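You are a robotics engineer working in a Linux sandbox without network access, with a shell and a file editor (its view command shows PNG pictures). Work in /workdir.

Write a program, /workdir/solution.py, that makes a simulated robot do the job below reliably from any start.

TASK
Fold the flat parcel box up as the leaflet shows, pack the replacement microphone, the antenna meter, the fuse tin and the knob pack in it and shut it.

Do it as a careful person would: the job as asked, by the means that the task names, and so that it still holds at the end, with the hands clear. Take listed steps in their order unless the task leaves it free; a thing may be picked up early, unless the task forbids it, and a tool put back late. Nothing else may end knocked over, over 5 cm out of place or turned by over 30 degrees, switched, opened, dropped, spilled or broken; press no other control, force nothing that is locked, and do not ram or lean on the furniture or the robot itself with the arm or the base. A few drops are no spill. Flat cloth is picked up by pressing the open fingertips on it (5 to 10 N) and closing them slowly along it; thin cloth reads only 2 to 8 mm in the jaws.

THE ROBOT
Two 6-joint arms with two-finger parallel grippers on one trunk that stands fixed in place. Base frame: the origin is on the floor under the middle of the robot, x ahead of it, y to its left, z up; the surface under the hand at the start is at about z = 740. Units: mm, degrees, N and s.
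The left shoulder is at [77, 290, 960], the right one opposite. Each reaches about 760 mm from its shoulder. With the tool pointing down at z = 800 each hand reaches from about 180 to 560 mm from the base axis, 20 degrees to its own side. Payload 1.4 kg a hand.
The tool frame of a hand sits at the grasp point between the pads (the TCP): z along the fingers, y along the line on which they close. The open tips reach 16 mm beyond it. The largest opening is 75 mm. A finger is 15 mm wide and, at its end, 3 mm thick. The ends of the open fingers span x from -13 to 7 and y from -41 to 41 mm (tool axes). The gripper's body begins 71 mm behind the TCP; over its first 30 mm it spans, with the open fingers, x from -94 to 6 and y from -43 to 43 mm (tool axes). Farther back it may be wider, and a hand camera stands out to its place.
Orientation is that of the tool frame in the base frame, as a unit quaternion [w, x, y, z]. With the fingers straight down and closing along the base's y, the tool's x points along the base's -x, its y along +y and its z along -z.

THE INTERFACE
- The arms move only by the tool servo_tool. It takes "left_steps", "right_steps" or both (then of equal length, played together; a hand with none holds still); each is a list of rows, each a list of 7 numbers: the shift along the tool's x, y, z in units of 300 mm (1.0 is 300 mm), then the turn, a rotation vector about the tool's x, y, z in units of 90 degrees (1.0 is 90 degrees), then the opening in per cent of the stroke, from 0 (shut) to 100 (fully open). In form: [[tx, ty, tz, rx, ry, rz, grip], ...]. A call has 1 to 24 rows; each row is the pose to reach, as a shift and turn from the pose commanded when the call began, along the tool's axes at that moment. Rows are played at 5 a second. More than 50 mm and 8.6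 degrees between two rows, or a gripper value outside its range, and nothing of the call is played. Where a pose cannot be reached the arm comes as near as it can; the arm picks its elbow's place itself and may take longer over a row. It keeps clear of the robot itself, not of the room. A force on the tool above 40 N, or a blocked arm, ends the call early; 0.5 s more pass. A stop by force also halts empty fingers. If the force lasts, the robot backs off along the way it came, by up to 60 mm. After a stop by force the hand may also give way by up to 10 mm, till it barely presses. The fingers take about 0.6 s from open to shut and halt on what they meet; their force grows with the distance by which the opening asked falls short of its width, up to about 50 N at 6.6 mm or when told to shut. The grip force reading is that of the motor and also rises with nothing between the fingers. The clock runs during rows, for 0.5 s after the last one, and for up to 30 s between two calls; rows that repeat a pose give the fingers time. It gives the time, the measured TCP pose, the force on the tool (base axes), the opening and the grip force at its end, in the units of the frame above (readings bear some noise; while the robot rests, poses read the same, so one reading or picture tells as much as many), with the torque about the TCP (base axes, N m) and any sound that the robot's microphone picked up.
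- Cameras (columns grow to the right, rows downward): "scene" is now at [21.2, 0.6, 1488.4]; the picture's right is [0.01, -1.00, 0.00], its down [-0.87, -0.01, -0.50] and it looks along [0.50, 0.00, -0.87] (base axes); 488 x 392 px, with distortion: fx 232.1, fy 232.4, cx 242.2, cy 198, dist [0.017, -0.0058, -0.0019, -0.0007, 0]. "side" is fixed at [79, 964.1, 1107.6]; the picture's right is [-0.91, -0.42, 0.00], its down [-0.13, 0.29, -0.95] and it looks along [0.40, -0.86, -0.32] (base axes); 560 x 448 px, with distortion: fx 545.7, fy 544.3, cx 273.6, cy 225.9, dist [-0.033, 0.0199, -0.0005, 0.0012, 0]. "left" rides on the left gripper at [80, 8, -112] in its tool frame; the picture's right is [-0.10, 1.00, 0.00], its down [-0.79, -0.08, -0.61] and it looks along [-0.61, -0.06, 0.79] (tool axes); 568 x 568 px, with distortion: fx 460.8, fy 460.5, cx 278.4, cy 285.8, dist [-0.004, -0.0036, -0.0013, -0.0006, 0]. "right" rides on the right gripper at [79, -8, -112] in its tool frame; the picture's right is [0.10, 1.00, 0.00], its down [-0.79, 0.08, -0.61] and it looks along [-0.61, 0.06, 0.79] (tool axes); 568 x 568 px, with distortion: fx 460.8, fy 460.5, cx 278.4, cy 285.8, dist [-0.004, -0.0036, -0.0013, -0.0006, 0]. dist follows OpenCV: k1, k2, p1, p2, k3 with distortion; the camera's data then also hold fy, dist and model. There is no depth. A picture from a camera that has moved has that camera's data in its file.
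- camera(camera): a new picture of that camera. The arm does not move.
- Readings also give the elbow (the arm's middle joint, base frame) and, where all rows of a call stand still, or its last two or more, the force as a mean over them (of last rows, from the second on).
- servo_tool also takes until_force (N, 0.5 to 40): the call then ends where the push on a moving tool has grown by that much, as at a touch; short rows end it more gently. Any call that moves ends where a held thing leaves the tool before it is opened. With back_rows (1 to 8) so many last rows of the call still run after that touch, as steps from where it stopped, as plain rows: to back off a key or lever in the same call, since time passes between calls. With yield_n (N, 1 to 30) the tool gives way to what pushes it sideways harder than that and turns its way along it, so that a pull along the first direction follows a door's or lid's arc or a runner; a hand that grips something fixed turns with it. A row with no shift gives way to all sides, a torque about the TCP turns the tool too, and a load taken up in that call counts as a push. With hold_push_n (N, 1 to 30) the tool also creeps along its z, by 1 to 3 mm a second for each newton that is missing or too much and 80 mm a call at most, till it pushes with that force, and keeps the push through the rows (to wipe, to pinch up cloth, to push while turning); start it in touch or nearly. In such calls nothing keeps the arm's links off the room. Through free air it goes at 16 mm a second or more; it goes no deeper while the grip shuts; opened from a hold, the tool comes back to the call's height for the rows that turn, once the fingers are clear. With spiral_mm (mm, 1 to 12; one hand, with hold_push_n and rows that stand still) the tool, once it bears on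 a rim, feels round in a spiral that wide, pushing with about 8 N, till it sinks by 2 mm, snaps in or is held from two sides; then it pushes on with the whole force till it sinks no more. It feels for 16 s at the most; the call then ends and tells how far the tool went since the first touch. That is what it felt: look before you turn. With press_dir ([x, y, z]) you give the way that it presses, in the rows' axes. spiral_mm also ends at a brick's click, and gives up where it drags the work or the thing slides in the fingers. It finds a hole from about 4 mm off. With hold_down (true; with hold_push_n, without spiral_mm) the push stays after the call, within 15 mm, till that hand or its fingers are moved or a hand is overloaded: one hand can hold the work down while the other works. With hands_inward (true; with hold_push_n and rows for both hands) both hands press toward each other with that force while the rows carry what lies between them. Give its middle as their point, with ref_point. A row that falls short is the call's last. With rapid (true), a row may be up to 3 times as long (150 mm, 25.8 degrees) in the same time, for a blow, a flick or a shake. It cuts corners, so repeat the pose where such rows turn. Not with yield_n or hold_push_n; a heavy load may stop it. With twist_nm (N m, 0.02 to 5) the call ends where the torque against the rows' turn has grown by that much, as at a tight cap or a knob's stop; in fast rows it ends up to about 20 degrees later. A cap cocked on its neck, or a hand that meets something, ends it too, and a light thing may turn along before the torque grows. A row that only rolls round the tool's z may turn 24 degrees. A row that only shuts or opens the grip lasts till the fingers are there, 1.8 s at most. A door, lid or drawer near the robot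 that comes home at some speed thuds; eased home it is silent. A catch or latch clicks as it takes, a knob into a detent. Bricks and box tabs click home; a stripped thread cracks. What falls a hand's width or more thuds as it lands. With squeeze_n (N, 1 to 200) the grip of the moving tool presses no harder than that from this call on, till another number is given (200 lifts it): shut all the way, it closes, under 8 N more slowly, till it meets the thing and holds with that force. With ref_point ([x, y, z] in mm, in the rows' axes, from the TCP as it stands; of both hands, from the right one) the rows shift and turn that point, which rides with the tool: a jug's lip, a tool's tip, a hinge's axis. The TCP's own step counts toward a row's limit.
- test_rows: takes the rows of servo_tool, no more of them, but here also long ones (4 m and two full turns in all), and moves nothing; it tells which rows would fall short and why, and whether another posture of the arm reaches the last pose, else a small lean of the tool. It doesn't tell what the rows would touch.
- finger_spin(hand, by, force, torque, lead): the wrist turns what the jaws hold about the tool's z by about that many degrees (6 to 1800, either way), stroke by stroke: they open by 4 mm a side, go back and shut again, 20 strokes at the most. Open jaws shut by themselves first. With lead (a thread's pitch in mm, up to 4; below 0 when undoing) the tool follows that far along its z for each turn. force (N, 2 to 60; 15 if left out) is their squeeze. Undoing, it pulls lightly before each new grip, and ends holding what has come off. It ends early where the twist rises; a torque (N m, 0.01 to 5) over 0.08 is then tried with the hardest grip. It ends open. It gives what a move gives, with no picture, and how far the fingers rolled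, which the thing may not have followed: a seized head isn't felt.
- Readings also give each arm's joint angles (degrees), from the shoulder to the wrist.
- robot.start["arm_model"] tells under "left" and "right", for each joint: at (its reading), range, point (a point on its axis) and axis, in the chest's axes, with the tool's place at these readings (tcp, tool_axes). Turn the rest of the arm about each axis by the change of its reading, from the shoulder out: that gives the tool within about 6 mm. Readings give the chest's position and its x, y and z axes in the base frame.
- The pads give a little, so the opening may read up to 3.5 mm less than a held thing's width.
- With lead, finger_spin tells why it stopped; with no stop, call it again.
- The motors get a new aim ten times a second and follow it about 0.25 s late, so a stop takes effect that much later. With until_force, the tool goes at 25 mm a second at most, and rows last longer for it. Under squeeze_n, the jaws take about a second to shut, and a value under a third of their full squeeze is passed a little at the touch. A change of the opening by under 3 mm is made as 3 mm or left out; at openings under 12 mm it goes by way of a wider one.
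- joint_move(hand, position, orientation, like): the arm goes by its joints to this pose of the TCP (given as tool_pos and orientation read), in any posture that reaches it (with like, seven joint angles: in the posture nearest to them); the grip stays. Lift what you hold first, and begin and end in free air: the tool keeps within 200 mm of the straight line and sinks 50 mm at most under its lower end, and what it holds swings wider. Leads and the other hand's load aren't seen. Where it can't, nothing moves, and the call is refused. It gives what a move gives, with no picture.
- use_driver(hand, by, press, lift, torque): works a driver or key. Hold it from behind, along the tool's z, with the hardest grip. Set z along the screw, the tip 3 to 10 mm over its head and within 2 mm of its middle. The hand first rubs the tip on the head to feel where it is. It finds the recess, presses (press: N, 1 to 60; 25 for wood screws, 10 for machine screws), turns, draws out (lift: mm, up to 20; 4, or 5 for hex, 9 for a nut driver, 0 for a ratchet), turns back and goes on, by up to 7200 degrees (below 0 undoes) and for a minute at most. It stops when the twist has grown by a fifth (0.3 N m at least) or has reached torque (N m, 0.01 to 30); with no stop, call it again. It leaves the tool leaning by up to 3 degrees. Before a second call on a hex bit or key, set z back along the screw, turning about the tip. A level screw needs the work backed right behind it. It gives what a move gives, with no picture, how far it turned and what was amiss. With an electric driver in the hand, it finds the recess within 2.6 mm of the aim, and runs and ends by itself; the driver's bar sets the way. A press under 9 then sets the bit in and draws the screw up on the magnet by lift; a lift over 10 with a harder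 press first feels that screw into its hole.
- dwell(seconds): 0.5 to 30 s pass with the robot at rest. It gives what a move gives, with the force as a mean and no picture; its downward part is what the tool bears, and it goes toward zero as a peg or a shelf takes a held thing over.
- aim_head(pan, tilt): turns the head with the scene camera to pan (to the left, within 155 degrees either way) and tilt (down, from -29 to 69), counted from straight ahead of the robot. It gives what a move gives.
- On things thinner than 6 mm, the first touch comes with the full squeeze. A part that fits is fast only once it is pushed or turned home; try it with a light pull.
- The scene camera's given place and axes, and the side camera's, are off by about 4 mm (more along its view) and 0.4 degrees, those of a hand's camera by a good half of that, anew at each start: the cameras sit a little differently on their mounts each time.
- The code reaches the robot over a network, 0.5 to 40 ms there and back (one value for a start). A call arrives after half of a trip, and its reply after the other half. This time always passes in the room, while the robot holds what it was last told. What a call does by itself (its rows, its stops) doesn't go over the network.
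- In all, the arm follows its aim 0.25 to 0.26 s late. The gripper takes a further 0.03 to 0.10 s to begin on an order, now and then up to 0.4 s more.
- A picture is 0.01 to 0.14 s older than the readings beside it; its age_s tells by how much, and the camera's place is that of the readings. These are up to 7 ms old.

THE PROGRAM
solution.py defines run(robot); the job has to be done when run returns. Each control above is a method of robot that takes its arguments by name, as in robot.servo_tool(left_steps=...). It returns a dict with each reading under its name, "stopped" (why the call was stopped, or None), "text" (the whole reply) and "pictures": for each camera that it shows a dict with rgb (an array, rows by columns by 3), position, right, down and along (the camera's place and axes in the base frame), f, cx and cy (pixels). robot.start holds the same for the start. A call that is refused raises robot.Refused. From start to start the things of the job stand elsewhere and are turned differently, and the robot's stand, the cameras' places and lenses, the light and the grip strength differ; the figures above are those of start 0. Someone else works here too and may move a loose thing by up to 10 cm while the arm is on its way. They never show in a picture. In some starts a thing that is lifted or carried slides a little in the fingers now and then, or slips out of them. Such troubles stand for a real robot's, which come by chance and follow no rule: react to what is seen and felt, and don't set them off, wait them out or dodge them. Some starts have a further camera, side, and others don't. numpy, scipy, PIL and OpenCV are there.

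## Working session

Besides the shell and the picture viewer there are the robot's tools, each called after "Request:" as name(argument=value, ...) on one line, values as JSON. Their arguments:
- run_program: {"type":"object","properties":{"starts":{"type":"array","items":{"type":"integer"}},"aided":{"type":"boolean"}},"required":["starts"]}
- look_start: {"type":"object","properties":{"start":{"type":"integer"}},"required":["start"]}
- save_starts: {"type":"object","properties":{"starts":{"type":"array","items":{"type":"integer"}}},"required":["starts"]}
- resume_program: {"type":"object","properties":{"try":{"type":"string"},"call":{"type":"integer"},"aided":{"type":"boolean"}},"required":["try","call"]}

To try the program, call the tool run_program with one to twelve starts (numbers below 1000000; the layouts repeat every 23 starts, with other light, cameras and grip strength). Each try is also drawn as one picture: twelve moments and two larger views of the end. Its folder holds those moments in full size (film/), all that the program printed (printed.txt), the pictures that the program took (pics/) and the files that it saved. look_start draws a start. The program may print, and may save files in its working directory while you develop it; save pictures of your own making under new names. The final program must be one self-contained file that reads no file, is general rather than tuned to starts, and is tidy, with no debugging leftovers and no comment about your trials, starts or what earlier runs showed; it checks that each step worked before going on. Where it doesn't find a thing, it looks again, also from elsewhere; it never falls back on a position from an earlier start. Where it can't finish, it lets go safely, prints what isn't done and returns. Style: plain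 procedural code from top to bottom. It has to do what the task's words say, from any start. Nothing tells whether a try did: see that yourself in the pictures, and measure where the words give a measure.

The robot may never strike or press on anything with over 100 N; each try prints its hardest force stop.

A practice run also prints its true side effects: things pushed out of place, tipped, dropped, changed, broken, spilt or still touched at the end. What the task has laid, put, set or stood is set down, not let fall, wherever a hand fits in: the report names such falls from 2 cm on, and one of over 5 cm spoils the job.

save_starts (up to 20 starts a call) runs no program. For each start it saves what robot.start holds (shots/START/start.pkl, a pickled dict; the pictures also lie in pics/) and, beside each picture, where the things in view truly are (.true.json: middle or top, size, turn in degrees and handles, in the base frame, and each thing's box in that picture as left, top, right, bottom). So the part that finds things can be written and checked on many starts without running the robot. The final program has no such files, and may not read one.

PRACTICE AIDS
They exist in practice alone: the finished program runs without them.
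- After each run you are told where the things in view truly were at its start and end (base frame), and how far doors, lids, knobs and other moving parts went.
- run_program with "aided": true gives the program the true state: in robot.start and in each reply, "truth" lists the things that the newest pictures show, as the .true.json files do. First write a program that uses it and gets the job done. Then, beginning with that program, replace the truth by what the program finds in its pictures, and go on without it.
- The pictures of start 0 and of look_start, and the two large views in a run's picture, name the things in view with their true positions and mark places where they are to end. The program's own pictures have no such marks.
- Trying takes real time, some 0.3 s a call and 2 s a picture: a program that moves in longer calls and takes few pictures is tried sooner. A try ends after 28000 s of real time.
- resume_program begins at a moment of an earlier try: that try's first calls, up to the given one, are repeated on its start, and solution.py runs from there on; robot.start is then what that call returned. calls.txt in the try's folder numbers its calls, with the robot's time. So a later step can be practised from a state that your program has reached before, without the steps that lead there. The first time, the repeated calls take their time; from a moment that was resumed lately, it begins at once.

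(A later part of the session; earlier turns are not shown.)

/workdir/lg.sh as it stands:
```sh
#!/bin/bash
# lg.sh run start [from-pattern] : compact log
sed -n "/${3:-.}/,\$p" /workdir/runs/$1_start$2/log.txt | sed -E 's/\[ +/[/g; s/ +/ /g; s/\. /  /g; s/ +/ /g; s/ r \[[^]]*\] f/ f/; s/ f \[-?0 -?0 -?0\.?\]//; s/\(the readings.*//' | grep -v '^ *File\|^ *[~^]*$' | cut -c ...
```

```bash
cd /workdir && ls && wc -l src/* && ./lg.sh 057 3 | sed -E 's/ box \[(.*)\]/ \1/' | cut -c1-220 | head -150
```

```text
__pycache__
arm.py
cal1.py
cal2.py
cal3.py
cal_views.pkl
ck
dall.sh
dev
dry.py
ds.py
e1.py
e2.py
e3.py
e4.py
e5.py
e6.py
e7.py
e8.py
e9.py
ed.py
fit7.pkl
geo.py
lg.sh
lib.py
mk.sh
mont.py
off.py
old
pics
pv.py
runs
sh.py
shots
solution.py
src
start0
t1.py
t10.py
t11.py
t12.py
t13.py
t14.py
t15.py
t16.py
t17.py
t18.py
t19.py
t2.py
t20.py
t21.py
t22.py
t23.py
t24.py
t25.py
t26.py
t27.py
t28.py
t29.py
t3.py
t30.py
t31.py
t32.py
t33.py
t34.py
t35.py
t36.py
t37.py
t38.py
t39.py
t4.py
t40.py
t41.py
t5.py
t6.py
t7.py
t8.py
t9.py
tab.py
v
x_lift.py
x_p.py
x_seat.py
x_u.py
   102 src/a_kin.py
   231 src/b_move.py
   305 src/c_see.py
   232 src/cc_track.py
   160 src/cd_things.py
   277 src/d_survey.py
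   113 src/dbg.py
   440 src/e_fold.py
   184 src/f_lid.py
   276 src/g_items.py
    35 src/z_run.py
  2355 total
resumed /workdir/runs/056_start3/ck_fold_front.pkl
MARK fold_front call 474 t 726.9
 look 477 left moved [-0.5 0.7 0.6] share 0.88 n 141 err [6.5 6.2 0.9]
[482] around l [-96.6 25.6 43.5] e [-0.1 0.6 -0 ] op 44.3 0.1 LBE=87 LFE=87 LS=86 RBE=87 RFE=86 RS=86 393, 169, 742 0 0 
[483] gripped l [-96.4 25.5 44 ] e [0.1 0.5 0.5] op 2.2 31.1 LS=88 394, 169, 742 0 0 
 look 488 right moved [0.5 -0.3 0.2] share 0.93 n 313 err [6.1 5.1 1 ]
[489] tipped l [-97.7 27.6 78.8] e [-0.9 0.9 -0.9] op 2.2 31.5 LS=80 391, 171, 762 0 9 
[494] under r [-43.1 -186.6 7 ] e [-1.1 -2.6 -0 ] op 45.7 0.5 391, 173, 763 0 9 
[496] down l [-99 28.6 42.4] e [-2.2 1.9 -1.3] f [0 0 -18.] op 2.2 30.6 FW=6 IW=2 LS=89 WT=3 392, 173, 741 0 0 
[497] mid r [-40.9 -169 71.5] e [1.1 -3 -2.5] f [-0 0.5 1.2] op 45.7 0.3 FW=31 IW=6 WT=7 392, 173, 743 0 1 
[499] lifted r [-40.6 -121.3 105.2] e [1.4 0.7 2.2] f [0 1.4 0.6] op 45.7 0.8 FW=60 393, 173, 741 0 0 ROOM 20
 look 506 right moved [-0.2 2.3 0.2] share 0.82 n 324 err [5.9 4.9 1.1] front 31/30 u0.2 s0.7
MARK lifted call 506 t 777.8
 look 510 left moved [-0.3 -0.9 -0.2] share 0.91 n 179 err [5.6 4 0.8]
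[517] hold l [-3.6 60.3 3.8] e [-3.6 2.3 -1.4] f [0 0 -22.] op 0.0 23.3 FW=30 IW=1 LS=86 WT=1 394, 172, 741 0 0 ROOM 27
 look 522 right moved [0.3 1.2 0.7] share 0.84 n 209 err [5.9 5.2 1.6] front 32/30 u0.3 s0.8
[526] around r [-25.3 -134.5 34.6] e [-0.3 -0.4 -0.9] op 35.6 0.0 394, 172, 741 0 0 
[527] gripped r [-25.3 -134.5 34.6] e [-0.3 -0.4 -0.9] op 2.5 26.2 FW=31 IW=0 WT=0 394, 172, 741 0 0 
[528] crease r [-24.2 -133.5 36.8] e [0.8 2.3 4.3] f [0.2 0.1 -0.6] op 2.5 26.3 FW=33 IW=3 WT=5 394, 172, 741 0 0 
[529] crease r [-24 -132.9 38 ] e [1 4.1 8.9] f [0.9 0.7 -2.5] op 2.5 27.2 IW=7 WT=12 394, 172, 741 0 0 
[530] crease r [-24.8 -134.8 33.4] e [0.2 3.1 7.8] f [1.6 1.2 -4.4] op 2.5 26.5 FW=27 IW=9 WT=29 394, 173, 741 0 0 
[531] crease r [-25 -138.5 23.7] e [-0 -0 1.9] f [1.7 1.4 -4.9] op 2.5 26.9 FW=16 WT=53 394, 173, 741 0 0 
[532] crease r [-25.8 -139.1 17.1] e [-0.8 -0.4 -0.6] f [1.8 1.4 -4.8] op 2.5 26.5 FW=9 WT=72 394, 173, 741 0 0 
[533] crease r [-26.4 -138.3 10.6] e [-1.4 0.4 -2.8] f [1.8 1.3 -4.3] op 2.5 26.5 FW=3 WT=92 394, 173, 741 0 0 
[534] crease r [-26.1 -137.2 7.5] e [-1.1 1.2 -1.5] f [1.9 1.2 -4.1] op 2.5 26.2 FW=0 IW=7 LFE=95 WT=108 394, 173, 741 0 0 ROOM 18
[539] back r [-25.2 -115.2 54.5] e [-0.2 1.7 2.8] f [1.2 1.8 -0.5] op 2.5 26.5 FW=49 IW=0 LFE=87 WT=60 394, 173, 741 0 0 ROOM 25
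 look 549 right moved [2 1.9 -0.3] share 0.89 n 183 err [7.7 6.9 1.1] front 17/18 u0.9 s0.8 inner 6/2 u1.3 s0.7
[553] under r [-10.1 -131.1 8.2] e [-0.1 -1.8 0 ] op 74.5 0.5 FW=17 394, 173, 741 0 0 
[554] up r [-12.2 -128.1 16.2] e [-2.2 -4.8 -8.5] f [-0.1 -0 1.1] op 74.5 0.4 FW=24 394, 173, 741 0 0 
[555] up r [-11.6 -122.6 26.7] e [-1.6 -5.1 -6.8] f [-0.2 0.3 1.8] op 74.9 1.0 FW=35 394, 173, 741 0 0 
[556] up r [-11.6 -117.3 33.6] e [-1.6 -7.4 -7.2] f [-0.2 1.1 2.2] op 74.9 1.3 FW=43 394, 173, 741 0 0 
[557] up r [-12.1 -108.2 39.3] e [-2.1 -7.3 -7.2] f [-0.2 1.8 2.5] op 74.9 1.3 FW=55 394, 173, 741 0 0 
[558] up r [-11.6 -99.1 44.7] e [-1.6 -8.2 -5.3] f [-0 3.1 2.4] op 75.2 2.5 FW=65 WT=54 394, 173, 741 0 0 
[559] up r [-11.8 -94.1 46.9] e [-1.8 -13.6 -4.6] f [0.4 5.6 1.4] op 75.2 4.0 FW=70 WT=50 394, 173, 741 0 0 
[560] up r [-12.3 -85 52.9] e [-2.3 -4.5 1.4] f [0.7 5.9 0.3] op 74.9 3.1 FW=82 IW=-3 RFE=88 WT=36 394, 173, 741 0 0 
[561] shut r [-6 -78.5 57.8] e [4 2 6.3] f [0.6 6 -0.4] op 44.3 1.8 FW=91 IW=-1 LFE=103 RFE=103 WT=50 395, 173, 741 0 0 
[562] roll 50 r [-5.8 -77.6 54.3] e [4.2 2.4 4.3] f [0.4 6 -0.9] op 44.3 0.8 IW=0 WT=58 395, 173, 741 0 0 
[563] roll 49 r [-6.2 -78.4 53.5] e [3.8 1.6 4.5] f [0.3 6.3 -1.4] op 41.8 2.6 WT=68 395, 173, 741 0 0 
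[564] roll 47 r [-6 -78.6 53.2] e [4 1.4 6.2] f [0.2 6.8 -2.4] op 41.8 3.1 IW=4 WT=73 395, 173, 741 0 0 
[565] roll 44 r [-7.2 -78.2 55 ] e [2.8 1.8 11 ] f [0.5 7.6 -4.5] op 41.8 1.7 IW=11 WT=72 395, 173, 741 0 0 
[566] roll 40 r [-8.3 -77.7 57.9] e [1.7 2.3 17.9] f [1 7.4 -6.7] op 41.4 1.8 IW=20 LFE=102 WT=70 395, 173, 741 0 0 
[567] roll 33 r [-8.1 -77 57.9] e [1.9 3 24.9] f [1.2 6 -7.9] op 38.9 7.1 IW=36 RFE=101 WT=63 395, 173, 741 0 0 
[568] roll 24 r [-8.5 -77.1 57.4] e [1.5 2.9 33.4] f [1.4 4.5 -8.8] op 31.7 9.3 IW=54 LFE=99 RFE=99 WT=56 395, 173, 741 0 0 
[569] roll 19 r [-3.2 -80.2 37.2] e [6.8 -0.2 18.2] f [1.1 4 -9.1] op 22.7 5.0 LFE=90 LS=90 RFE=90 RS=90 WT=96 395, 173, 741 0 0 
[570] squeezed r [-3 -72.3 38 ] e [7 -0.3 21 ] f [0 0 -2.] op 17.3 48.9 IW=67 WT=93 395, 173, 741 0 0 
 look 575 right moved [-3.3 -1.1 -0 ] share 0.98 n 160 err [4.2 5.3 1.1] front 52/52 u0.6 s1.0 inner 36/35 u1.7 s1.0
[579] under r [-14.1 -117.4 35 ] e [-4.1 -1.2 -1 ] op 74.9 0.1 FW=51 IW=34 LFE=87 LS=86 RFE=87 RS=86 WT=62 395, 173, 741 0 0 
[580] up r [-11.1 -109.9 40 ] e [-1.1 -3.6 -3.5] f [0 0.4 0.2] op 74.9 0.1 FW=53 395, 173, 741 0 0 
[581] up r [-11 -104.3 43.1] e [-1 -2.7 -3.1] f [0 0.7 0.4] op 74.9 0.0 FW=59 395, 173, 741 0 0 
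[582] up r [-11.2 -99.3 45.7] e [-1.2 -2.8 -2.6] f [0.1 1 0.5] op 74.9 0.1 FW=66 395, 173, 741 0 0 
[583] up r [-11.6 -94.9 47.2] e [-1.6 -3.6 -2.8] f [0.2 1.5 0.4] op 74.9 0.1 FW=71 395, 173, 741 0 0 
[584] up r [-11.4 -88.2 50.2] e [-1.4 -2.3 -0.8] f [0.4 2 0.2] op 74.9 0.0 FW=79 RFE=88 395, 173, 741 0 0 
[585] up r [-9.4 -80.7 52.2] e [0.6 -0.2 0.7] f [0.4 2.1 0 ] op 74.9 0.0 FW=87 LFE=89 RFE=89 395, 173, 741 0 0 
[586] up r [-9.1 -80.9 52.1] e [0.9 -0.4 0.6] f [0.4 2.3 -0.1] op 74.9 0.1 395, 173, 741 0 0 
[587] shut r [-4.9 -78.9 56.7] e [5.1 1.6 5.2] f [0.1 2.4 -0.6] op 44.3 0.7 FW=90 LFE=93 RFE=93 WT=61 395, 173, 741 0 0 
[588] roll 50 r [-12.7 -80.6 44.6] e [-2.7 -0.6 -5.4] f [0.1 1.9 0.1] op 44.3 0.8 FW=88 LFE=89 RFE=89 395, 173, 741 0 0 
[589] roll 49 r [-12.5 -81 45.7] e [-2.5 -1 -3.3] f [0.2 1.8 0.5] op 41.0 0.6 395, 173, 741 0 0 
[590] roll 47 r [-12.1 -80.7 47.8] e [-2.1 -0.7 0.8] f [0.5 2.1 0.1] op 41.4 1.4 395, 173, 741 0 0 
[591] roll 44 r [-12.6 -78.7 48 ] e [-2.6 1.3 4 ] f [1 2.4 -0.8] op 41.4 1.2 FW=90 IW=37 LFE=93 RFE=93 WT=63 395, 173, 741 0 0 
[592] roll 40 r [-11.1 -78.6 47.1] e [-1.1 1.4 7.1] f [1.3 2.7 -2.1] op 41.4 2.0 IW=43 WT=68 395, 173, 741 0 0 
[593] roll 33 r [-9.2 -79.2 43 ] e [0.8 0.8 10 ] f [1.6 3.1 -3.8] op 37.8 2.5 IW=53 LFE=92 LS=87 RFE=92 RS=87 WT=74 395, 173, 741 0 0 
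[594] roll 24 r [-5.9 -79.4 30.9] e [4.1 0.6 6.9] f [1.4 3.4 -4.9] op 30.2 1.9 IW=55 LS=89 RS=89 WT=92 395, 173, 741 0 0 
 NOTE 595 stopped in row 2 (right hand): the held thing left the tool; the commanded pose is now the measured one []
[598] roll 19 r [-4.9 -81.1 30.4] e [1.5 -1.3 0.5] f [-0.1 0.1 -0.1] op 21.2 5.6 IW=64 LFE=90 RFE=90 WT=96 395, 173, 741 0 0 
[599] squeezed r [-6.2 -71.5 29.4] e [3.8 0.5 12.4] f [0 0 -2.] op 16.9 39.6 IW=84 WT=81 395, 173, 741 0 0 
 look 604 right moved [1.8 -0.3 -0.3] share 0.96 n 162 err [5.8 4.9 1 ] front 53/52 u0.6 s1.0 inner 45/43 u1.3 s0.9
[608] under r [-10.8 -116.8 36.1] e [-0.8 -0.6 0.1] op 74.9 0.1 FW=51 IW=43 LFE=87 LS=86 RFE=87 RS=86 WT=63 395, 173, 741 0 0 
[609] up r [-10.7 -109.4 38.4] e [-0.7 -3.2 -5.1] f [-0.1 0 0.6] op 74.9 0.5 395, 173, 741 0 0 
[610] up r [-10.4 -104 42 ] e [-0.4 -2.5 -4.2] f [-0.2 0.1 1.1] op 74.9 0.1 FW=59 395, 173, 741 0 0 
[611] up r [-10.8 -98.9 45.2] e [-0.8 -2.4 -3.1] f [-0.3 0.2 1.4] op 74.9 0.5 FW=65 395, 173, 741 0 0 
[612] up r [-11 -94.9 47.1] e [-1 -3.6 -2.9] f [-0.2 0.7 1.4] op 74.9 0.2 FW=72 395, 173, 741 0 0 
[613] up r [-10.8 -88 51 ] e [-0.8 -2.1 0 ] f [-0 1.2 1.1] op 74.9 0.6 FW=80 RFE=88 395, 173, 741 0 0 
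[614] up r [-7.3 -80.5 56.3] e [2.7 0 4.8] f [-0 1.8 0.3] op 74.9 0.6 FW=88 LFE=90 RFE=90 395, 173, 741 0 0 
[615] up r [-8.6 -80.2 54.6] e [1.4 0.3 3.1] f [0 2.1 -0.2] op 74.9 1.0 395, 173, 741 0 0 
[616] shut r [-11.2 -78.6 54.2] e [-1.2 1.9 2.7] f [0.2 2 -0.6] op 44.3 0.2 FW=90 LFE=92 RFE=92 WT=60 395, 173, 741 0 0 
[617] roll 50 r [-10.3 -79.6 46.8] e [-0.3 0.4 -3.2] f [0.1 1.7 -0.1] op 44.3 0.4 FW=87 LFE=89 RFE=89 395, 173, 741 0 0 
[618] roll 49 r [-11.6 -82.9 45 ] e [-1.6 -2.9 -4 ] f [0.1 1.8 0.2] op 41.0 0.8 FW=85 395, 173, 741 0 0 
[619] roll 47 r [-11.8 -79.8 46.1] e [-1.8 0.2 -0.9] f [0.3 1.8 0.2] op 41.0 0.9 FW=87 395, 173, 741 0 0 
[620] roll 44 r [-11.6 -78.6 46.2] e [-1.6 1.4 2.2] f [0.6 1.9 -0.3] op 41.4 0.8 FW=90 LFE=93 RFE=93 395, 173, 741 0 0 
[621] roll 40 r [-11.3 -79 45.8] e [-1.3 1 5.8] f [0.9 2.2 -1.4] op 41.4 1.2 IW=49 WT=64 395, 173, 741 0 0 
[622] roll 33 r [-9.5 -79.4 41.3] e [0.5 0.6 8.3] f [1.2 2.6 -2.8] op 38.5 1.5 IW=57 LFE=92 WT=70 395, 173, 741 0 0 
[623] roll 24 r [-6.2 -80.3 27.4] e [3.8 -0.3 3.4] f [0.9 2.7 -3.3] op 29.2 1.4 IW=63 LFE=90 LS=89 RFE=90 RS=89 WT=88 395, 173, 741 0 0 
[624] roll 19 r [-7 -79.2 27.7] e [3 0.8 8.7] f [0.9 3 -4.7] op 20.9 10.6 IW=71 WT=90 395, 173, 741 0 0 
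[625] squeezed r [-5.9 -72.4 28.1] e [4.1 -0.4 11.1] f [0 0 -2.] op 15.1 40.9 IW=94 WT=74 395, 173, 741 0 0 
 look 630 right moved [0.2 -0.1 -0.1] share 0.96 n 165 err [5.6 4.8 0.9] front 52/52 u0.6 s1.0 inner 50/50 u1.2 s0.9
[634] under r [-12.8 -116.7 35 ] e [-2.8 -0.5 -1 ] op 74.9 0.1 FW=51 IW=49 LFE=87 LS=86 RFE=87 RS=86 WT=61 395, 173, 741 0 0 
[635] up r [-11.4 -109.3 38.4] e [-1.4 -3 -5.1] f [-0.1 0 0.6] op 74.9 0.1 395, 173, 741 0 0 
[636] up r [-12.1 -104.6 41 ] e [-2.1 -3.1 -5.1] f [-0 0.1 1.1] op 74.9 0.0 FW=57 395, 173, 741 0 0 
[637] up r [-12.1 -100.5 44.2] e [-2.1 -4 -4.1] f [0.1 0.6 1.3] op 74.9 0.1 FW=64 395, 173, 741 0 0 
[638] up r [-10.3 -94.2 48.8] e [-0.3 -2.9 -1.2] f [0.1 1.1 1.1] op 74.9 0.1 FW=72 IW=48 WT=59 395, 173, 741 0 0 
[639] up r [-9.5 -85.4 53.9] e [0.5 0.5 2.9] f [0.2 1.4 0.6] op 74.9 0.0 FW=82 RFE=88 395, 173, 741 0 0 
[640] up r [-8.6 -80.6 54.5] e [1.4 -0.1 3 ] f [0.3 1.8 0.1] op 74.9 0.0 FW=87 LFE=89 395, 173, 741 0 0 
[641] up r [-8.2 -80.5 54 ] e [1.8 0 2.5] f [0.2 2 -0.3] op 74.9 0.0 395, 173, 741 0 0 
[642] shut r [-8.4 -79.3 53.9] e [1.6 1.2 2.4] f [0.2 2 -0.5] op 44.3 0.3 FW=89 LFE=91 RFE=91 395, 173, 741 0 0 
[643] roll 50 r [-10.4 -79.2 47.8] e [-0.4 0.8 -2.2] f [0.1 1.6 -0.1] op 44.3 0.2 FW=87 LFE=89 RFE=89 395, 173, 741 0 0 
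[644] roll 49 r [-10.2 -81.9 47.7] e [-0.2 -1.9 -1.3] f [0.1 1.9 -0.2] op 41.0 0.6 FW=86 395, 173, 741 0 0 
[645] roll 47 r [-11.1 -80.3 47.2] e [-1.1 -0.3 0.2] f [0.3 2.1 -0.4] op 41.0 0.8 FW=88 395, 173, 741 0 0 
[646] roll 44 r [-10.8 -78.9 46.5] e [-0.8 1.1 2.5] f [0.5 2.2 -0.9] op 41.4 0.6 FW=89 LFE=91 RFE=91 395, 173, 741 0 0 
[647] roll 40 r [-8.8 -78.3 44.5] e [1.2 1.7 4.5] f [0.6 2.4 -1.7] op 41.4 1.4 IW=53 LFE=93 RFE=93 WT=62 395, 173, 741 0 0 
[648] roll 33 r [-7.3 -79.5 41.8] e [2.7 0.5 8.8] f [0.6 2.7 -3.2] op 35.6 1.7 IW=65 WT=65 395, 173, 741 0 0 
[649] roll 24 r [-6.3 -80.4 32.2] e [3.7 -0.4 8.2] f [0.6 3.1 -4.5] op 28.1 2.2 IW=77 LFE=91 LS=87 RFE=91 RS=87 WT=73 395, 173, 741 0 0 
 NOTE 650 stopped in row 2 (right hand): the held thing left the tool; the commanded pose is now the measured one []
[653] roll 19 r [-7 -79.6 24.4] e [0.7 0.1 0.5] f [-0.1 0 -0.1] op 20.9 7.1 LFE=89 RFE=89 WT=86 395, 173, 741 0 0 
[654] squeezed r [-7.6 -75.4 23.2] e [2.4 -3.4 6.2] f [0 0 -2.] op 8.6 34.5 IW=109 WT=70 395, 173, 741 0 0 
[656] rubbed r [-8.2 -76.6 21.4] e [-0.6 -1.2 6.3] f [0 0 -12.] op 8.6 34.1 395, 173, 741 0 0 
[659] squeezed r [-10.1 -75.2 23.1] e [-0.1 -3.2 6.1] f [0 0 -2.] op 8.6 50.8 IW=100 WT=79 395, 173, 741 0 0 
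 NOTE 661 None [('heard', 'click, click')]
[661] rubbed r [-11.4 -76.9 2.9] e [-1.3 -1.6 -12.1] f [0 0 -16.] op 9.4 9.0 IW=94 WT=85 395, 173, 741 0 0 
MARK fold_lid call 666 t 994.9
UNTIL FW=89 IW=93 LBE=87 LFE=89 LS=89 RBE=87 RFE=89 RS=89 WT=85 395, 173, 741 0 0
```

```bash
cd /workdir && cat src/e_fold.py
```

```text
# ---------------------------------------------------------------- working the card

def fingertip(R, toward, gap):
    """The tool point at the end of that finger which lies toward a direction."""
    return TIP + np.sign(R[:, 1] @ toward) * Y * gap / 2


def tilted(camera, toward=X, degrees=0.):
    """Tool axes with the camera on one side and the hand leaning over toward a level direction."""
    return rot(np.cross(Z, toward), degrees) @ frame(-Z, camera)


def springs_to(angle):
    """The angle at which a crease comes to rest after it was held at this one."""
    return .62 * angle - 6


def about(name, by):
    return {name: (S['fold'][name] - by, S['fold'][name] + by)}


def let_go(hand, gap=36, back=50):
    """Open the fingers and draw them off along their length."""
    if ARM[hand]['force'].any():
        move(hand, (where(hand), None), rows=3)
    move(hand, (None, None), gap=gap, rest=1)
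    p, R = true_pose(hand, ARM[hand]['q'])
    stops = [(p + R @ (TIP - d * Z), R) for d in range(5, back + 1, 5)]
    move(hand, (None, None), *[stop for stop in stops if room_at(hand, *stop) > -4][-1:], step=15)
    settle(hand, within=4)


def grab(hand, pose, gap, ranges, width=2.8, squeeze=22, back=55):
    """Take a wall or a panel by its faces."""
    for _ in range(3):
        p, R = approach(hand, pose, back, gap, ranges)
        move(hand, (p - (back - 12) * R[:, 2], R), (p, R), step=12)
        settle(hand, within=2)
        st(hand, 'around')
        if np.linalg.norm(where(hand) - p) < 9:
            move(hand, (None, None), gap=0, squeeze=squeeze, rest=4)
            st(hand, 'gripped')
            if abs(opening(hand) - width) < 1.6:
                return
        let_go(hand, gap, back)
    raise GiveUp('the card could not be taken')


def touch_down(hand, p, press, point=TIP, along=-Z):
    """Lower a tool point slowly onto a surface at about p and press on it. Gives the place where it rests."""
    move(hand, (p + 5 * Z, None), point=point, step=3)
    move(hand, (p - 3 * Z, None), point=point, step=1.5, force=-press / 3 * Z)
    p = np.r_[p[:2], where(hand, point)[2]]
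    move(hand, (p, None), point=point, force=press * along, rows=5)
    return p


def hold_down(hand, pose, press=20):
    """Pin the card to the table with the shut fingers."""
    p, R = pose()
    travel(hand, p + 45 * Z, R, 0)
    settle(hand, within=3)
    look(hand)
    p, R = pose()
    move(hand, (p + 14 * Z, R), step=15)
    settle(hand, within=2)
    touch_down(hand, p + 3 * Z, press)
    st(hand, 'hold')


def lift_off(hand):
    move(hand, (where(hand), None), rows=3)
    move(hand, (where(hand) + 40 * Z, None), step=15)


PINCHES = [(16, 10, -4), (20, 13, -5.5), (20, 11, -3), (24, 15, -4.5)]      # press, squeeze and the hand's first tilt


def roll_up(foot, rolled, inner, now, hold):
    """Roll the pinching left hand about its pressing fingertip and back. Gives the panel's likely angle."""
    hand, point = 'left', inner(opening('left'))
    most = max(roll for roll in range(45) if roll == 0 or room_at(hand, foot, rolled(roll), point) > 1)
    move(hand, (foot, rolled(most)), point=point, angle=2.5, rest=10, **hold)
    st(hand, 'roll %d' % most, inner(opening(hand)))
    if opening(hand) < 30:
        return now
    move(hand, (foot, rolled(max(0, springs_to(most) - .38 * now))), point=inner(opening(hand)), angle=5, **hold)
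    return springs_to(now + most) - 4


def pinch_up(name, spot, out, camera, length, enough, back=0, slant=0.):
    """Raise a flat panel: one fingertip presses beside its crease, the other takes its edge, and the hand rolls."""
    hand = 'left'
    rolled = lambda roll: rot(np.cross(way(*out), Z), roll) @ tilted(way(*camera), way(*camera), back)
    inner = lambda gap: fingertip(rolled(0), -way(*out), gap)
    above = lambda: (place(*spot) + 32.5 * way(*out), rolled(-2.5))
    for attempt in range(10):
        approach(hand, above, 62, 75, {name: (-4, min(75, S['fold'][name] + 32))})
        now = S['fold'][name]
        if now >= enough:
            return
        press, squeeze, tilt = PINCHES[attempt % len(PINCHES)] if now < 8 else (11, 8, -2.5)
        width = length * np.cos(np.radians(now)) + 1.5 * np.sin(np.radians(now))
        gap = min(75., width + 13)
        foot = place(*spot) - 5 * way(*out) + 3 * Z
        move(hand, (foot + (now + 18) * Z, rolled(tilt)), (foot + 11 * Z, None), point=inner(gap), gap=gap, step=15)
        settle(hand, inner(gap))
        hold = dict(force=-press * (Z + slant * way(*out)))
        foot = touch_down(hand, foot, press, inner(gap), hold['force'] / press) + 2 * way(*out)
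        st(hand, 'press', inner(gap))
        rows = []
        for gap in np.linspace(gap, width + 2, max(2, int((gap - width - 2) / 3.2) + 1))[1:]:
            rows += plan(hand, [(foot, None)], point=inner(gap), gap=gap, rows=2, **hold)
        play({hand: rows}, squeeze_n=200)
        move(hand, (None, None), point=inner(gap), gap=0, squeeze=squeeze, rest=2, **hold)
        st(hand, 'sq', inner(opening(hand)))
        if opening(hand) > width - 12:
            S['fold'][name] = max(now, roll_up(foot, rolled, inner, now, hold))
        if opening(hand) < 30:
            lift_off(hand)
        else:
            move(hand, (foot + 3 * Z, None), point=inner(75), gap=75, rest=2)
            foot = foot - 3 * way(*out)
            move(hand, (foot + 8 * Z, rolled(0)), (foot + 60 * Z, None), point=inner(75))
    raise GiveUp('the %s could not be raised' % name)


# ---------------------------------------------------------------- the side walls and their ears

ENDS = {-1: 'near', 1: 'far'}
SIDE_GRIPS = [(w, v) for w in (-1, 1) for v in (20, 0, 40, -20, -40)]      # the camera's side, the place on the wall
PIN = (0, -125, 0, 36)


def pin_pose(u, v, azimuth, lean, pose=None):
    toward = rot(Z, azimuth) @ -heading(pose)[:, 1]
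    return to_room([u, v, 0], pose), tilted(toward, toward, lean)


def grip_room(stops, others, gap=75):
    """The least room that the left arm has at these poses, with the right arm at any of the other joint readings."""
    room = min(room_at('left', *stop, gap=gap) for stop in stops)
    return room if room < 0 else min(room, *((arm_gap(dict(left=solve('left', p - R @ TIP, R)[0], right=other), dict(
        left=gap, right=0)) - 10) / 2 for p, R in stops for other in others))


def pinch_room(e, grip):
    camera = way(0, grip[0], 0)
    stops = [(place(e * u, grip[1], z), tilted(camera, way(-e, 0, 0), roll))
             for u, z, roll in ((134, 0, -3), (130, 62, -3), (118, 22, 40))]
    return grip_room(stops, [ARM['right']['q']])


def pinch_side(e, angle):
    name, (w, v) = ENDS[e] + ' side', max(SIDE_GRIPS, key=lambda grip: min(pinch_room(e, grip), 10))
    if S['fold'][name] < angle:
        pinch_up(name, (96.5 * e, v, 0), (e, 0, 0), (0, w, 0), 61, angle,
                 slant=np.interp(place(96.5 * e, v, 0)[0], (295, 345), (.33, 0)))


def side_pose(e, grip, angle=90., aside=-1.5, pose=None):
    """The upright tool's pose beside a side wall's edge, with the fingertips 19 mm below that edge."""
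    a = np.radians(angle)
    return (to_room([e * (96.5 + 61 * np.cos(a) + 1.5 * np.sin(a) + aside), grip[1], 61 * np.sin(a) - 17.5], pose),
            tilted(grip[0] * heading(pose)[:, 1]))


def take_side(e, grip):
    """Straddle a side wall that stands ajar and close the fingers along its arc, till it is upright between them."""
    hand, name = 'left', ENDS[e] + ' side'
    span = lambda angle: (19 * np.cos(np.radians(angle)) + 3) / np.sin(np.radians(angle))
    around = lambda: side_pose(e, grip, max(27, S['fold'][name]), -span(max(27, S['fold'][name])) / 2)
    p, R = approach(hand, around, 55, 70, about(name, 16))
    now = max(27, S['fold'][name])
    move(hand, (p + 32 * Z, R), gap=min(70, span(now) + 26), step=12)
    settle(hand, within=2)
    move(hand, (p, R), step=8, rest=1)
    st(hand, 'around')
    if np.linalg.norm(where(hand) - p) < 7:
        rows = plan(hand, [(p, R)], gap=span(now), rows=3)
        for angle in np.linspace(now, 75, 7)[1:]:
            rows += plan(hand, [side_pose(e, grip, angle, -span(angle) / 2)], gap=max(12, span(angle)), rows=2)
        play({hand: rows}, squeeze_n=200)
        move(hand, side_pose(e, grip), gap=0, squeeze=25, rows=3, rest=3)
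        st(hand, 'gripped')


def slide_blank():
    """Take the blank by a side wall, slide it to where both hands reach all of it, and pin it there."""
    hand = 'left'
    e = max(ENDS, key=lambda e: min(6, max(pinch_room(e, grip) for grip in SIDE_GRIPS)))
    name, pin = ENDS[e] + ' side', pin_pose(*PIN, S['work'])
    pinning = [solve('right', pin[0] + z * Z - pin[1] @ TIP, pin[1])[0] for z in (0, 45)]
    path = lambda grip: [side_pose(e, grip, pose=S['box'] + (S['work'] - S['box']) * share) for share in np.linspace(0, 1, 7)]
    held = lambda: abs(opening(hand) - 2.8) < 1.6
    for _ in range(8):
        if not held():
            pinch_side(e, 27)
            grip = max(SIDE_GRIPS, key=lambda grip: min(10, grip_room(path(grip)[-1:], pinning, 50), *(
                room_at(hand, *stop) for stop in path(grip) + [side_pose(e, grip, 30, -20)])))
            take_side(e, grip)
        if held():
            S['fold'][name] = 88
            S['box'] = S['box'] + np.r_[(where(hand) - path(grip)[0][0])[:2], 0]
            look(hand, spread=8)
            if (np.abs(S['box'] - S['work']) < [3.5, 7, 2.5]).all():
                break
            stops, slip = path(grip), where(hand) - path(grip)[0][0]
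            move(hand, *[(p + slip + 5 * Z, R) for p, R in stops], step=10, angle=2.5)
            settle(hand, within=2)
            move(hand, (stops[-1][0] + slip + Z, None), rest=1)
            S['box'] = S['work'].copy()
            st(hand, 'carried')
        if not held():
            S['fold'][name] = min(S['fold'][name], 46)
            let_go(hand, 75)
            inspect(hand, {name: (0, 70)})
    if not held() or (np.abs(S['box'] - S['work']) > [8, 15, 5]).any():
        raise GiveUp('the blank could not be brought within reach')
    hold_down('right', lambda: pin_pose(*PIN))
    move(hand, (where(hand) + way(8 * e, 0, 0), None), gap=75, rows=4, rest=1)
    S['fold'][name] = 50
    let_go(hand, 75)


def sweep_side(e, most, v=20):
    """With the blank held down, draw a side wall up and over with the pad of the outer finger."""
    hand, name = 'left', ENDS[e] + ' side'
    axes = lambda: tilted(way(0, -1, 0), way(0, 1, 0), 12)
    pad = fingertip(axes(), way(e, 0, 0), 75)

    def tip(angle, wide=0., back=0.):
        c, s = np.cos(np.radians(angle)), np.sin(np.radians(angle))
        if angle < 90:
            return place(e * (96.5 + 61 * c + 1.5 * s + wide), v, max(6., 61 * s - 18)) - back * axes()[:, 2], axes()
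        return place(e * (96.5 + 43 * c + 1.5 * s + wide), v, 43 * s - 1.5 * c + 1.5), axes()

    def normal(angle):
        slope = np.radians(max(angle, 90))
        return way(-e * np.sin(slope), 0, np.cos(slope))

    approach(hand, lambda: (tip(S['fold'][name], 11)[0] + axes() @ (TIP - pad), axes()), 52, 75, about(name, 14))
    now = S['fold'][name]
    move(hand, tip(now, 11, 30), point=pad, step=12)
    settle(hand, pad, 2)
    move(hand, tip(now, 11), point=pad, step=8, rest=1)
    st(hand, 'behind', pad)
    move(hand, tip(now), point=pad, step=3, force=3.5 * normal(now), rest=1)
    for angle in np.linspace(now, 90, int(abs(90 - now) / 18) + 2)[1:]:
        steer(hand, tip(angle), point=pad, step=5, most=8)
    st(hand, 'upright', pad)
    play({hand: sum((plan(hand, [tip(angle)], pad, force=3.8 * normal(angle)) for angle in np.arange(most, 90, -5)[::-1]), [])})
    for force in np.arange(4.5, 11, 1.2):
        u, _, z = heading().T @ (where(hand, pad) - place(96.5 * e, v, 0))
        if np.degrees(np.arctan2(z + 2, e * u)) > most:
            break
        move(hand, (None, None), point=pad, force=force * normal(most), rest=1)
    call('dwell', seconds=6)
    st(hand, 'waited %.1f' % force, pad)
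    move(hand, *[tip(angle) for angle in np.linspace(most, 80, 11)[1:]], tip(80, 8), point=pad)
    move(hand, (tip(80, 8)[0] + 50 * Z, None), point=pad)
    settle(hand, within=4)
    S['fold'][name] = springs_to(most)
    inspect(hand, {name: (now - 15, 105)})


def fold_sides():
    slide_blank()
    for e in sorted(ENDS, key=lambda e: -S['fold'][ENDS[e] + ' side']):
        for most in (148, 151, 154, 156, None):
            if S['fold'][ENDS[e] + ' side'] > 80:
                break
            if most is None:
                raise GiveUp('a side wall does not stay up')
            pinch_side(e, 25)
            sweep_side(e, most)


def ear_pose(e, w, angle, side=87, up=44, out=38):
    """The tool's pose with an ear between its fingers."""
    s, a = np.radians([side, angle])
    crease = way(e * np.cos(s), 0, np.sin(s))
    along = way(0, w, 0) * np.cos(a) + way(-e * np.sin(s), 0, np.cos(s)) * np.sin(a)
    return place(e * 96.5, w * 75.8, 1.5) + up * crease + out * along, frame(-crease, e * along)


def fold_ear(e, w):
    hand, name = 'left', '%s %s ear' % (ENDS[e], 'front' if w < 0 else 'back')
    pose = lambda: (ear_pose(e, w, S['fold'][name], S['fold'][ENDS[e] + ' side'])[0], ear_pose(e, w, S['fold'][name])[1])
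    for most in (152, 156, 158):
        grab(hand, pose, 44, about(name, 25), squeeze=20, back=50)
        move(hand, *[ear_pose(e, w, angle) for angle in np.linspace(S['fold'][name], most, 22)])
        call('dwell', seconds=4)
        st(hand, 'waited')
        S['fold'][name] = springs_to(most)
        move(hand, *[ear_pose(e, w, angle) for angle in np.linspace(most, S['fold'][name], 9)[1:]])
        let_go(hand, 30)
        inspect(hand, {name: (20, 120)})
        if S['fold'][name] > 76:
            return
    raise GiveUp('the %s does not stay in' % name)


def fold_ears():
    for ears, pin in ([(-1, -1)], (80, -197, 20, 37)), ([(1, -1), (-1, 1), (1, 1)], (-45, -192, -30, 36)):
        park('left')
        lift_off('right')
        hold_down('right', lambda: pin_pose(*pin))
        for e, w in ears:
            fold_ear(e, w)
    lift_off('right')
    park('right')


# ---------------------------------------------------------------- the double front wall

# The outer fingertip's height on the front wall, the hand's lean and its opening.
ROLL = [(50, 44, 43), (49, 36, 42), (47, 28, 42), (44, 20, 42), (40, 10, 41), (33, 4, 37), (24, 0, 30), (19, 0, 22)]
FRONT_RANGES = {'front': (0, 95), 'inner': (-55, 95)}


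def front_pose(v, z, lean, u=-10):
    return place(u, v, z), rot(way(0, 1, 0), -15) @ tilted(way(-1, 0, 0), way(0, -1, 0), lean)


def lift_front():
    """The left hand tips the box by a side wall, so that a right finger gets under the front and bends it up."""
    hand, axes = 'right', lambda: tilted(way(-1, 0, 0), way(0, -1, 0), 50)
    pad = fingertip(axes(), way(0, -1, 0), 46)
    under = lambda v, z: (place(-42, v, z), axes())
    for height in 36, 42, 48:
        grab('left', lambda: side_pose(-1, (1, 25)), 44, {}, squeeze=30)
        approach(hand, lambda: (under(-226, 8)[0] + axes() @ (TIP - pad) + 25 * Z, axes()), 20, 46, {})
        wall = where('left')
        move('left', (wall + height * Z, None), step=8, rest=1)
        st('left', 'tipped')
        move(hand, under(-226, 8), point=pad, step=12)
        settle(hand, pad, 2)
        move(hand, under(-184, 7), point=pad, step=6)
        st(hand, 'under', pad)
        move('left', (wall, None), step=6)
        move('left', (None, None), force=-18 * Z, rows=3)
        st('left', 'down')
        move(hand, under(-181, 42), under(-166, 74), point=pad, step=5, force=way(0, .5, 1.2))
        st(hand, 'mid', pad)
        move(hand, under(-144, 93), under(-122, 103), point=pad, step=5, force=way(0, 1.4, .6))
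        call('dwell', seconds=3)
        st(hand, 'lifted', pad)
        move(hand, under(-144, 93), under(-170, 70), under(-215, 75), point=pad, step=10)
        let_go('left', 40)
        S['fold']['front'] = 35
        inspect(hand, {'front': (-3, 55)})
        if S['fold']['front'] > 25:
            return
    raise GiveUp('the front wall could not be raised')


def crease_top():
    """Clamp the inner wall and the narrow top together, so that rolling the hand breaks the crease below them."""
    hand, pose = 'right', lambda **angles: on_panel('top', [-25, -143.8, 0], [.42, .91, 0], -X, **angles)
    grab(hand, pose, 34, about('front', 25), squeeze=25, back=80)
    start = np.array([S['fold']['front'], S['fold']['top'] + S['fold']['inner']])
    for front, top in np.linspace(start, (4, 113), 8)[1:]:
        steer(hand, pose(front=front, top=top), most=9, step=5, angle=3)
        st(hand, 'crease')
    call('dwell', seconds=4)
    for front, top in (20, 92), (36, 74), (50, 62), (50, 62):
        steer(hand, pose(front=front, top=top), step=6)
    st(hand, 'back')
    move(hand, pose(front=32, top=62), step=6)
    S['fold'].update(front=28, top=60, inner=0)
    let_go(hand, 34, 80)


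def roll_front():
    """The outer finger pushes the front wall upright and backs it, while the inner one rolls the inner wall down."""
    hand, axes = 'right', front_pose(0, 0, 54)[1]
    outer, inner = (lambda gap, w=w: fingertip(axes, way(0, w, 0), gap) for w in (-1, 1))
    outside = lambda angle, off=0.: (on_panel('front', [-10, -129, -1.5 - off], Y, -X, front=angle)[0], axes)
    now = S['fold']['front']
    p = outside(now, 7)[0]
    p[2] = max(p[2], TABLE + 6)
    travel(hand, p - 85 * axes[:, 2], axes, 75, outer(75))
    settle(hand, within=3)
    move(hand, (p, axes), point=outer(75), step=10)
    st(hand, 'under', outer(75))
    for angle in [*np.linspace(now, 90, 7)[1:], 90]:
        steer(hand, outside(angle), point=outer(75), step=4)
        st(hand, 'up', outer(75))
    steer(hand, outside(90), point=outer(44), gap=44, rows=4, squeeze=200)
    st(hand, 'shut', outer(44))
    for z, lean, gap in ROLL:
        p, R = front_pose(-80, z, lean)
        steer(hand, (p + R @ (inner(gap) - outer(gap)), R), point=inner(gap), gap=gap, step=4, angle=3, most=10)
        st(hand, 'roll %d' % z, outer(gap))


def seat_front(clicks):
    """Squeeze the two walls together and, holding them lightly, rub the inner one down till its tabs click."""
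    hand = 'right'
    for press in 12, 16, 20:
        move(hand, front_pose(-72, 17, 0), gap=0, squeeze=200, rows=5, force=-2 * Z, rest=6)
        st(hand, 'squeezed')
        if S['clicks'] >= clicks or abs(opening(hand) - 9) > 2.5:
            break
        p = where(hand)
        move(hand, (p, None), gap=0, squeeze=7, rest=3)
        move(hand, (p - 8 * Z, None), force=-press * Z, rows=4, rest=1)
        st(hand, 'rubbed')
        move(hand, (where(hand), None), rows=3)
        if S['clicks'] >= clicks:
            break
        move(hand, front_pose(-75, 24, 0), gap=15, rows=3, rest=1)
    move(hand, front_pose(-75, 16, 0), gap=34, rows=3, rest=2)
    move(hand, front_pose(-78, 70, 6), front_pose(-85, 100, 12))


def fold_front():
    hand = 'right'
    lift_front()
    mark('lifted')
    hold_down('left', lambda: (place(0, 58, 0), tilted(way(0, 1, 0), way(0, 1, 0), 40)), 22)
    clicks = S['clicks'] + 2
    for _ in range(5):
        if S['fold']['top'] + S['fold']['inner'] < 30:
            crease_top()
        else:
            roll_front()
            seat_front(clicks)
            if S['clicks'] >= clicks:
                break
        travel(hand, *front_pose(-175, 105, 25), 42)
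        settle(hand, within=4)
        inspect(hand, FRONT_RANGES)
    else:
        raise GiveUp('the tabs of the front wall did not click home')
    S['fold'].update(front=90, top=81, inner=99)
    lift_off('left')
```

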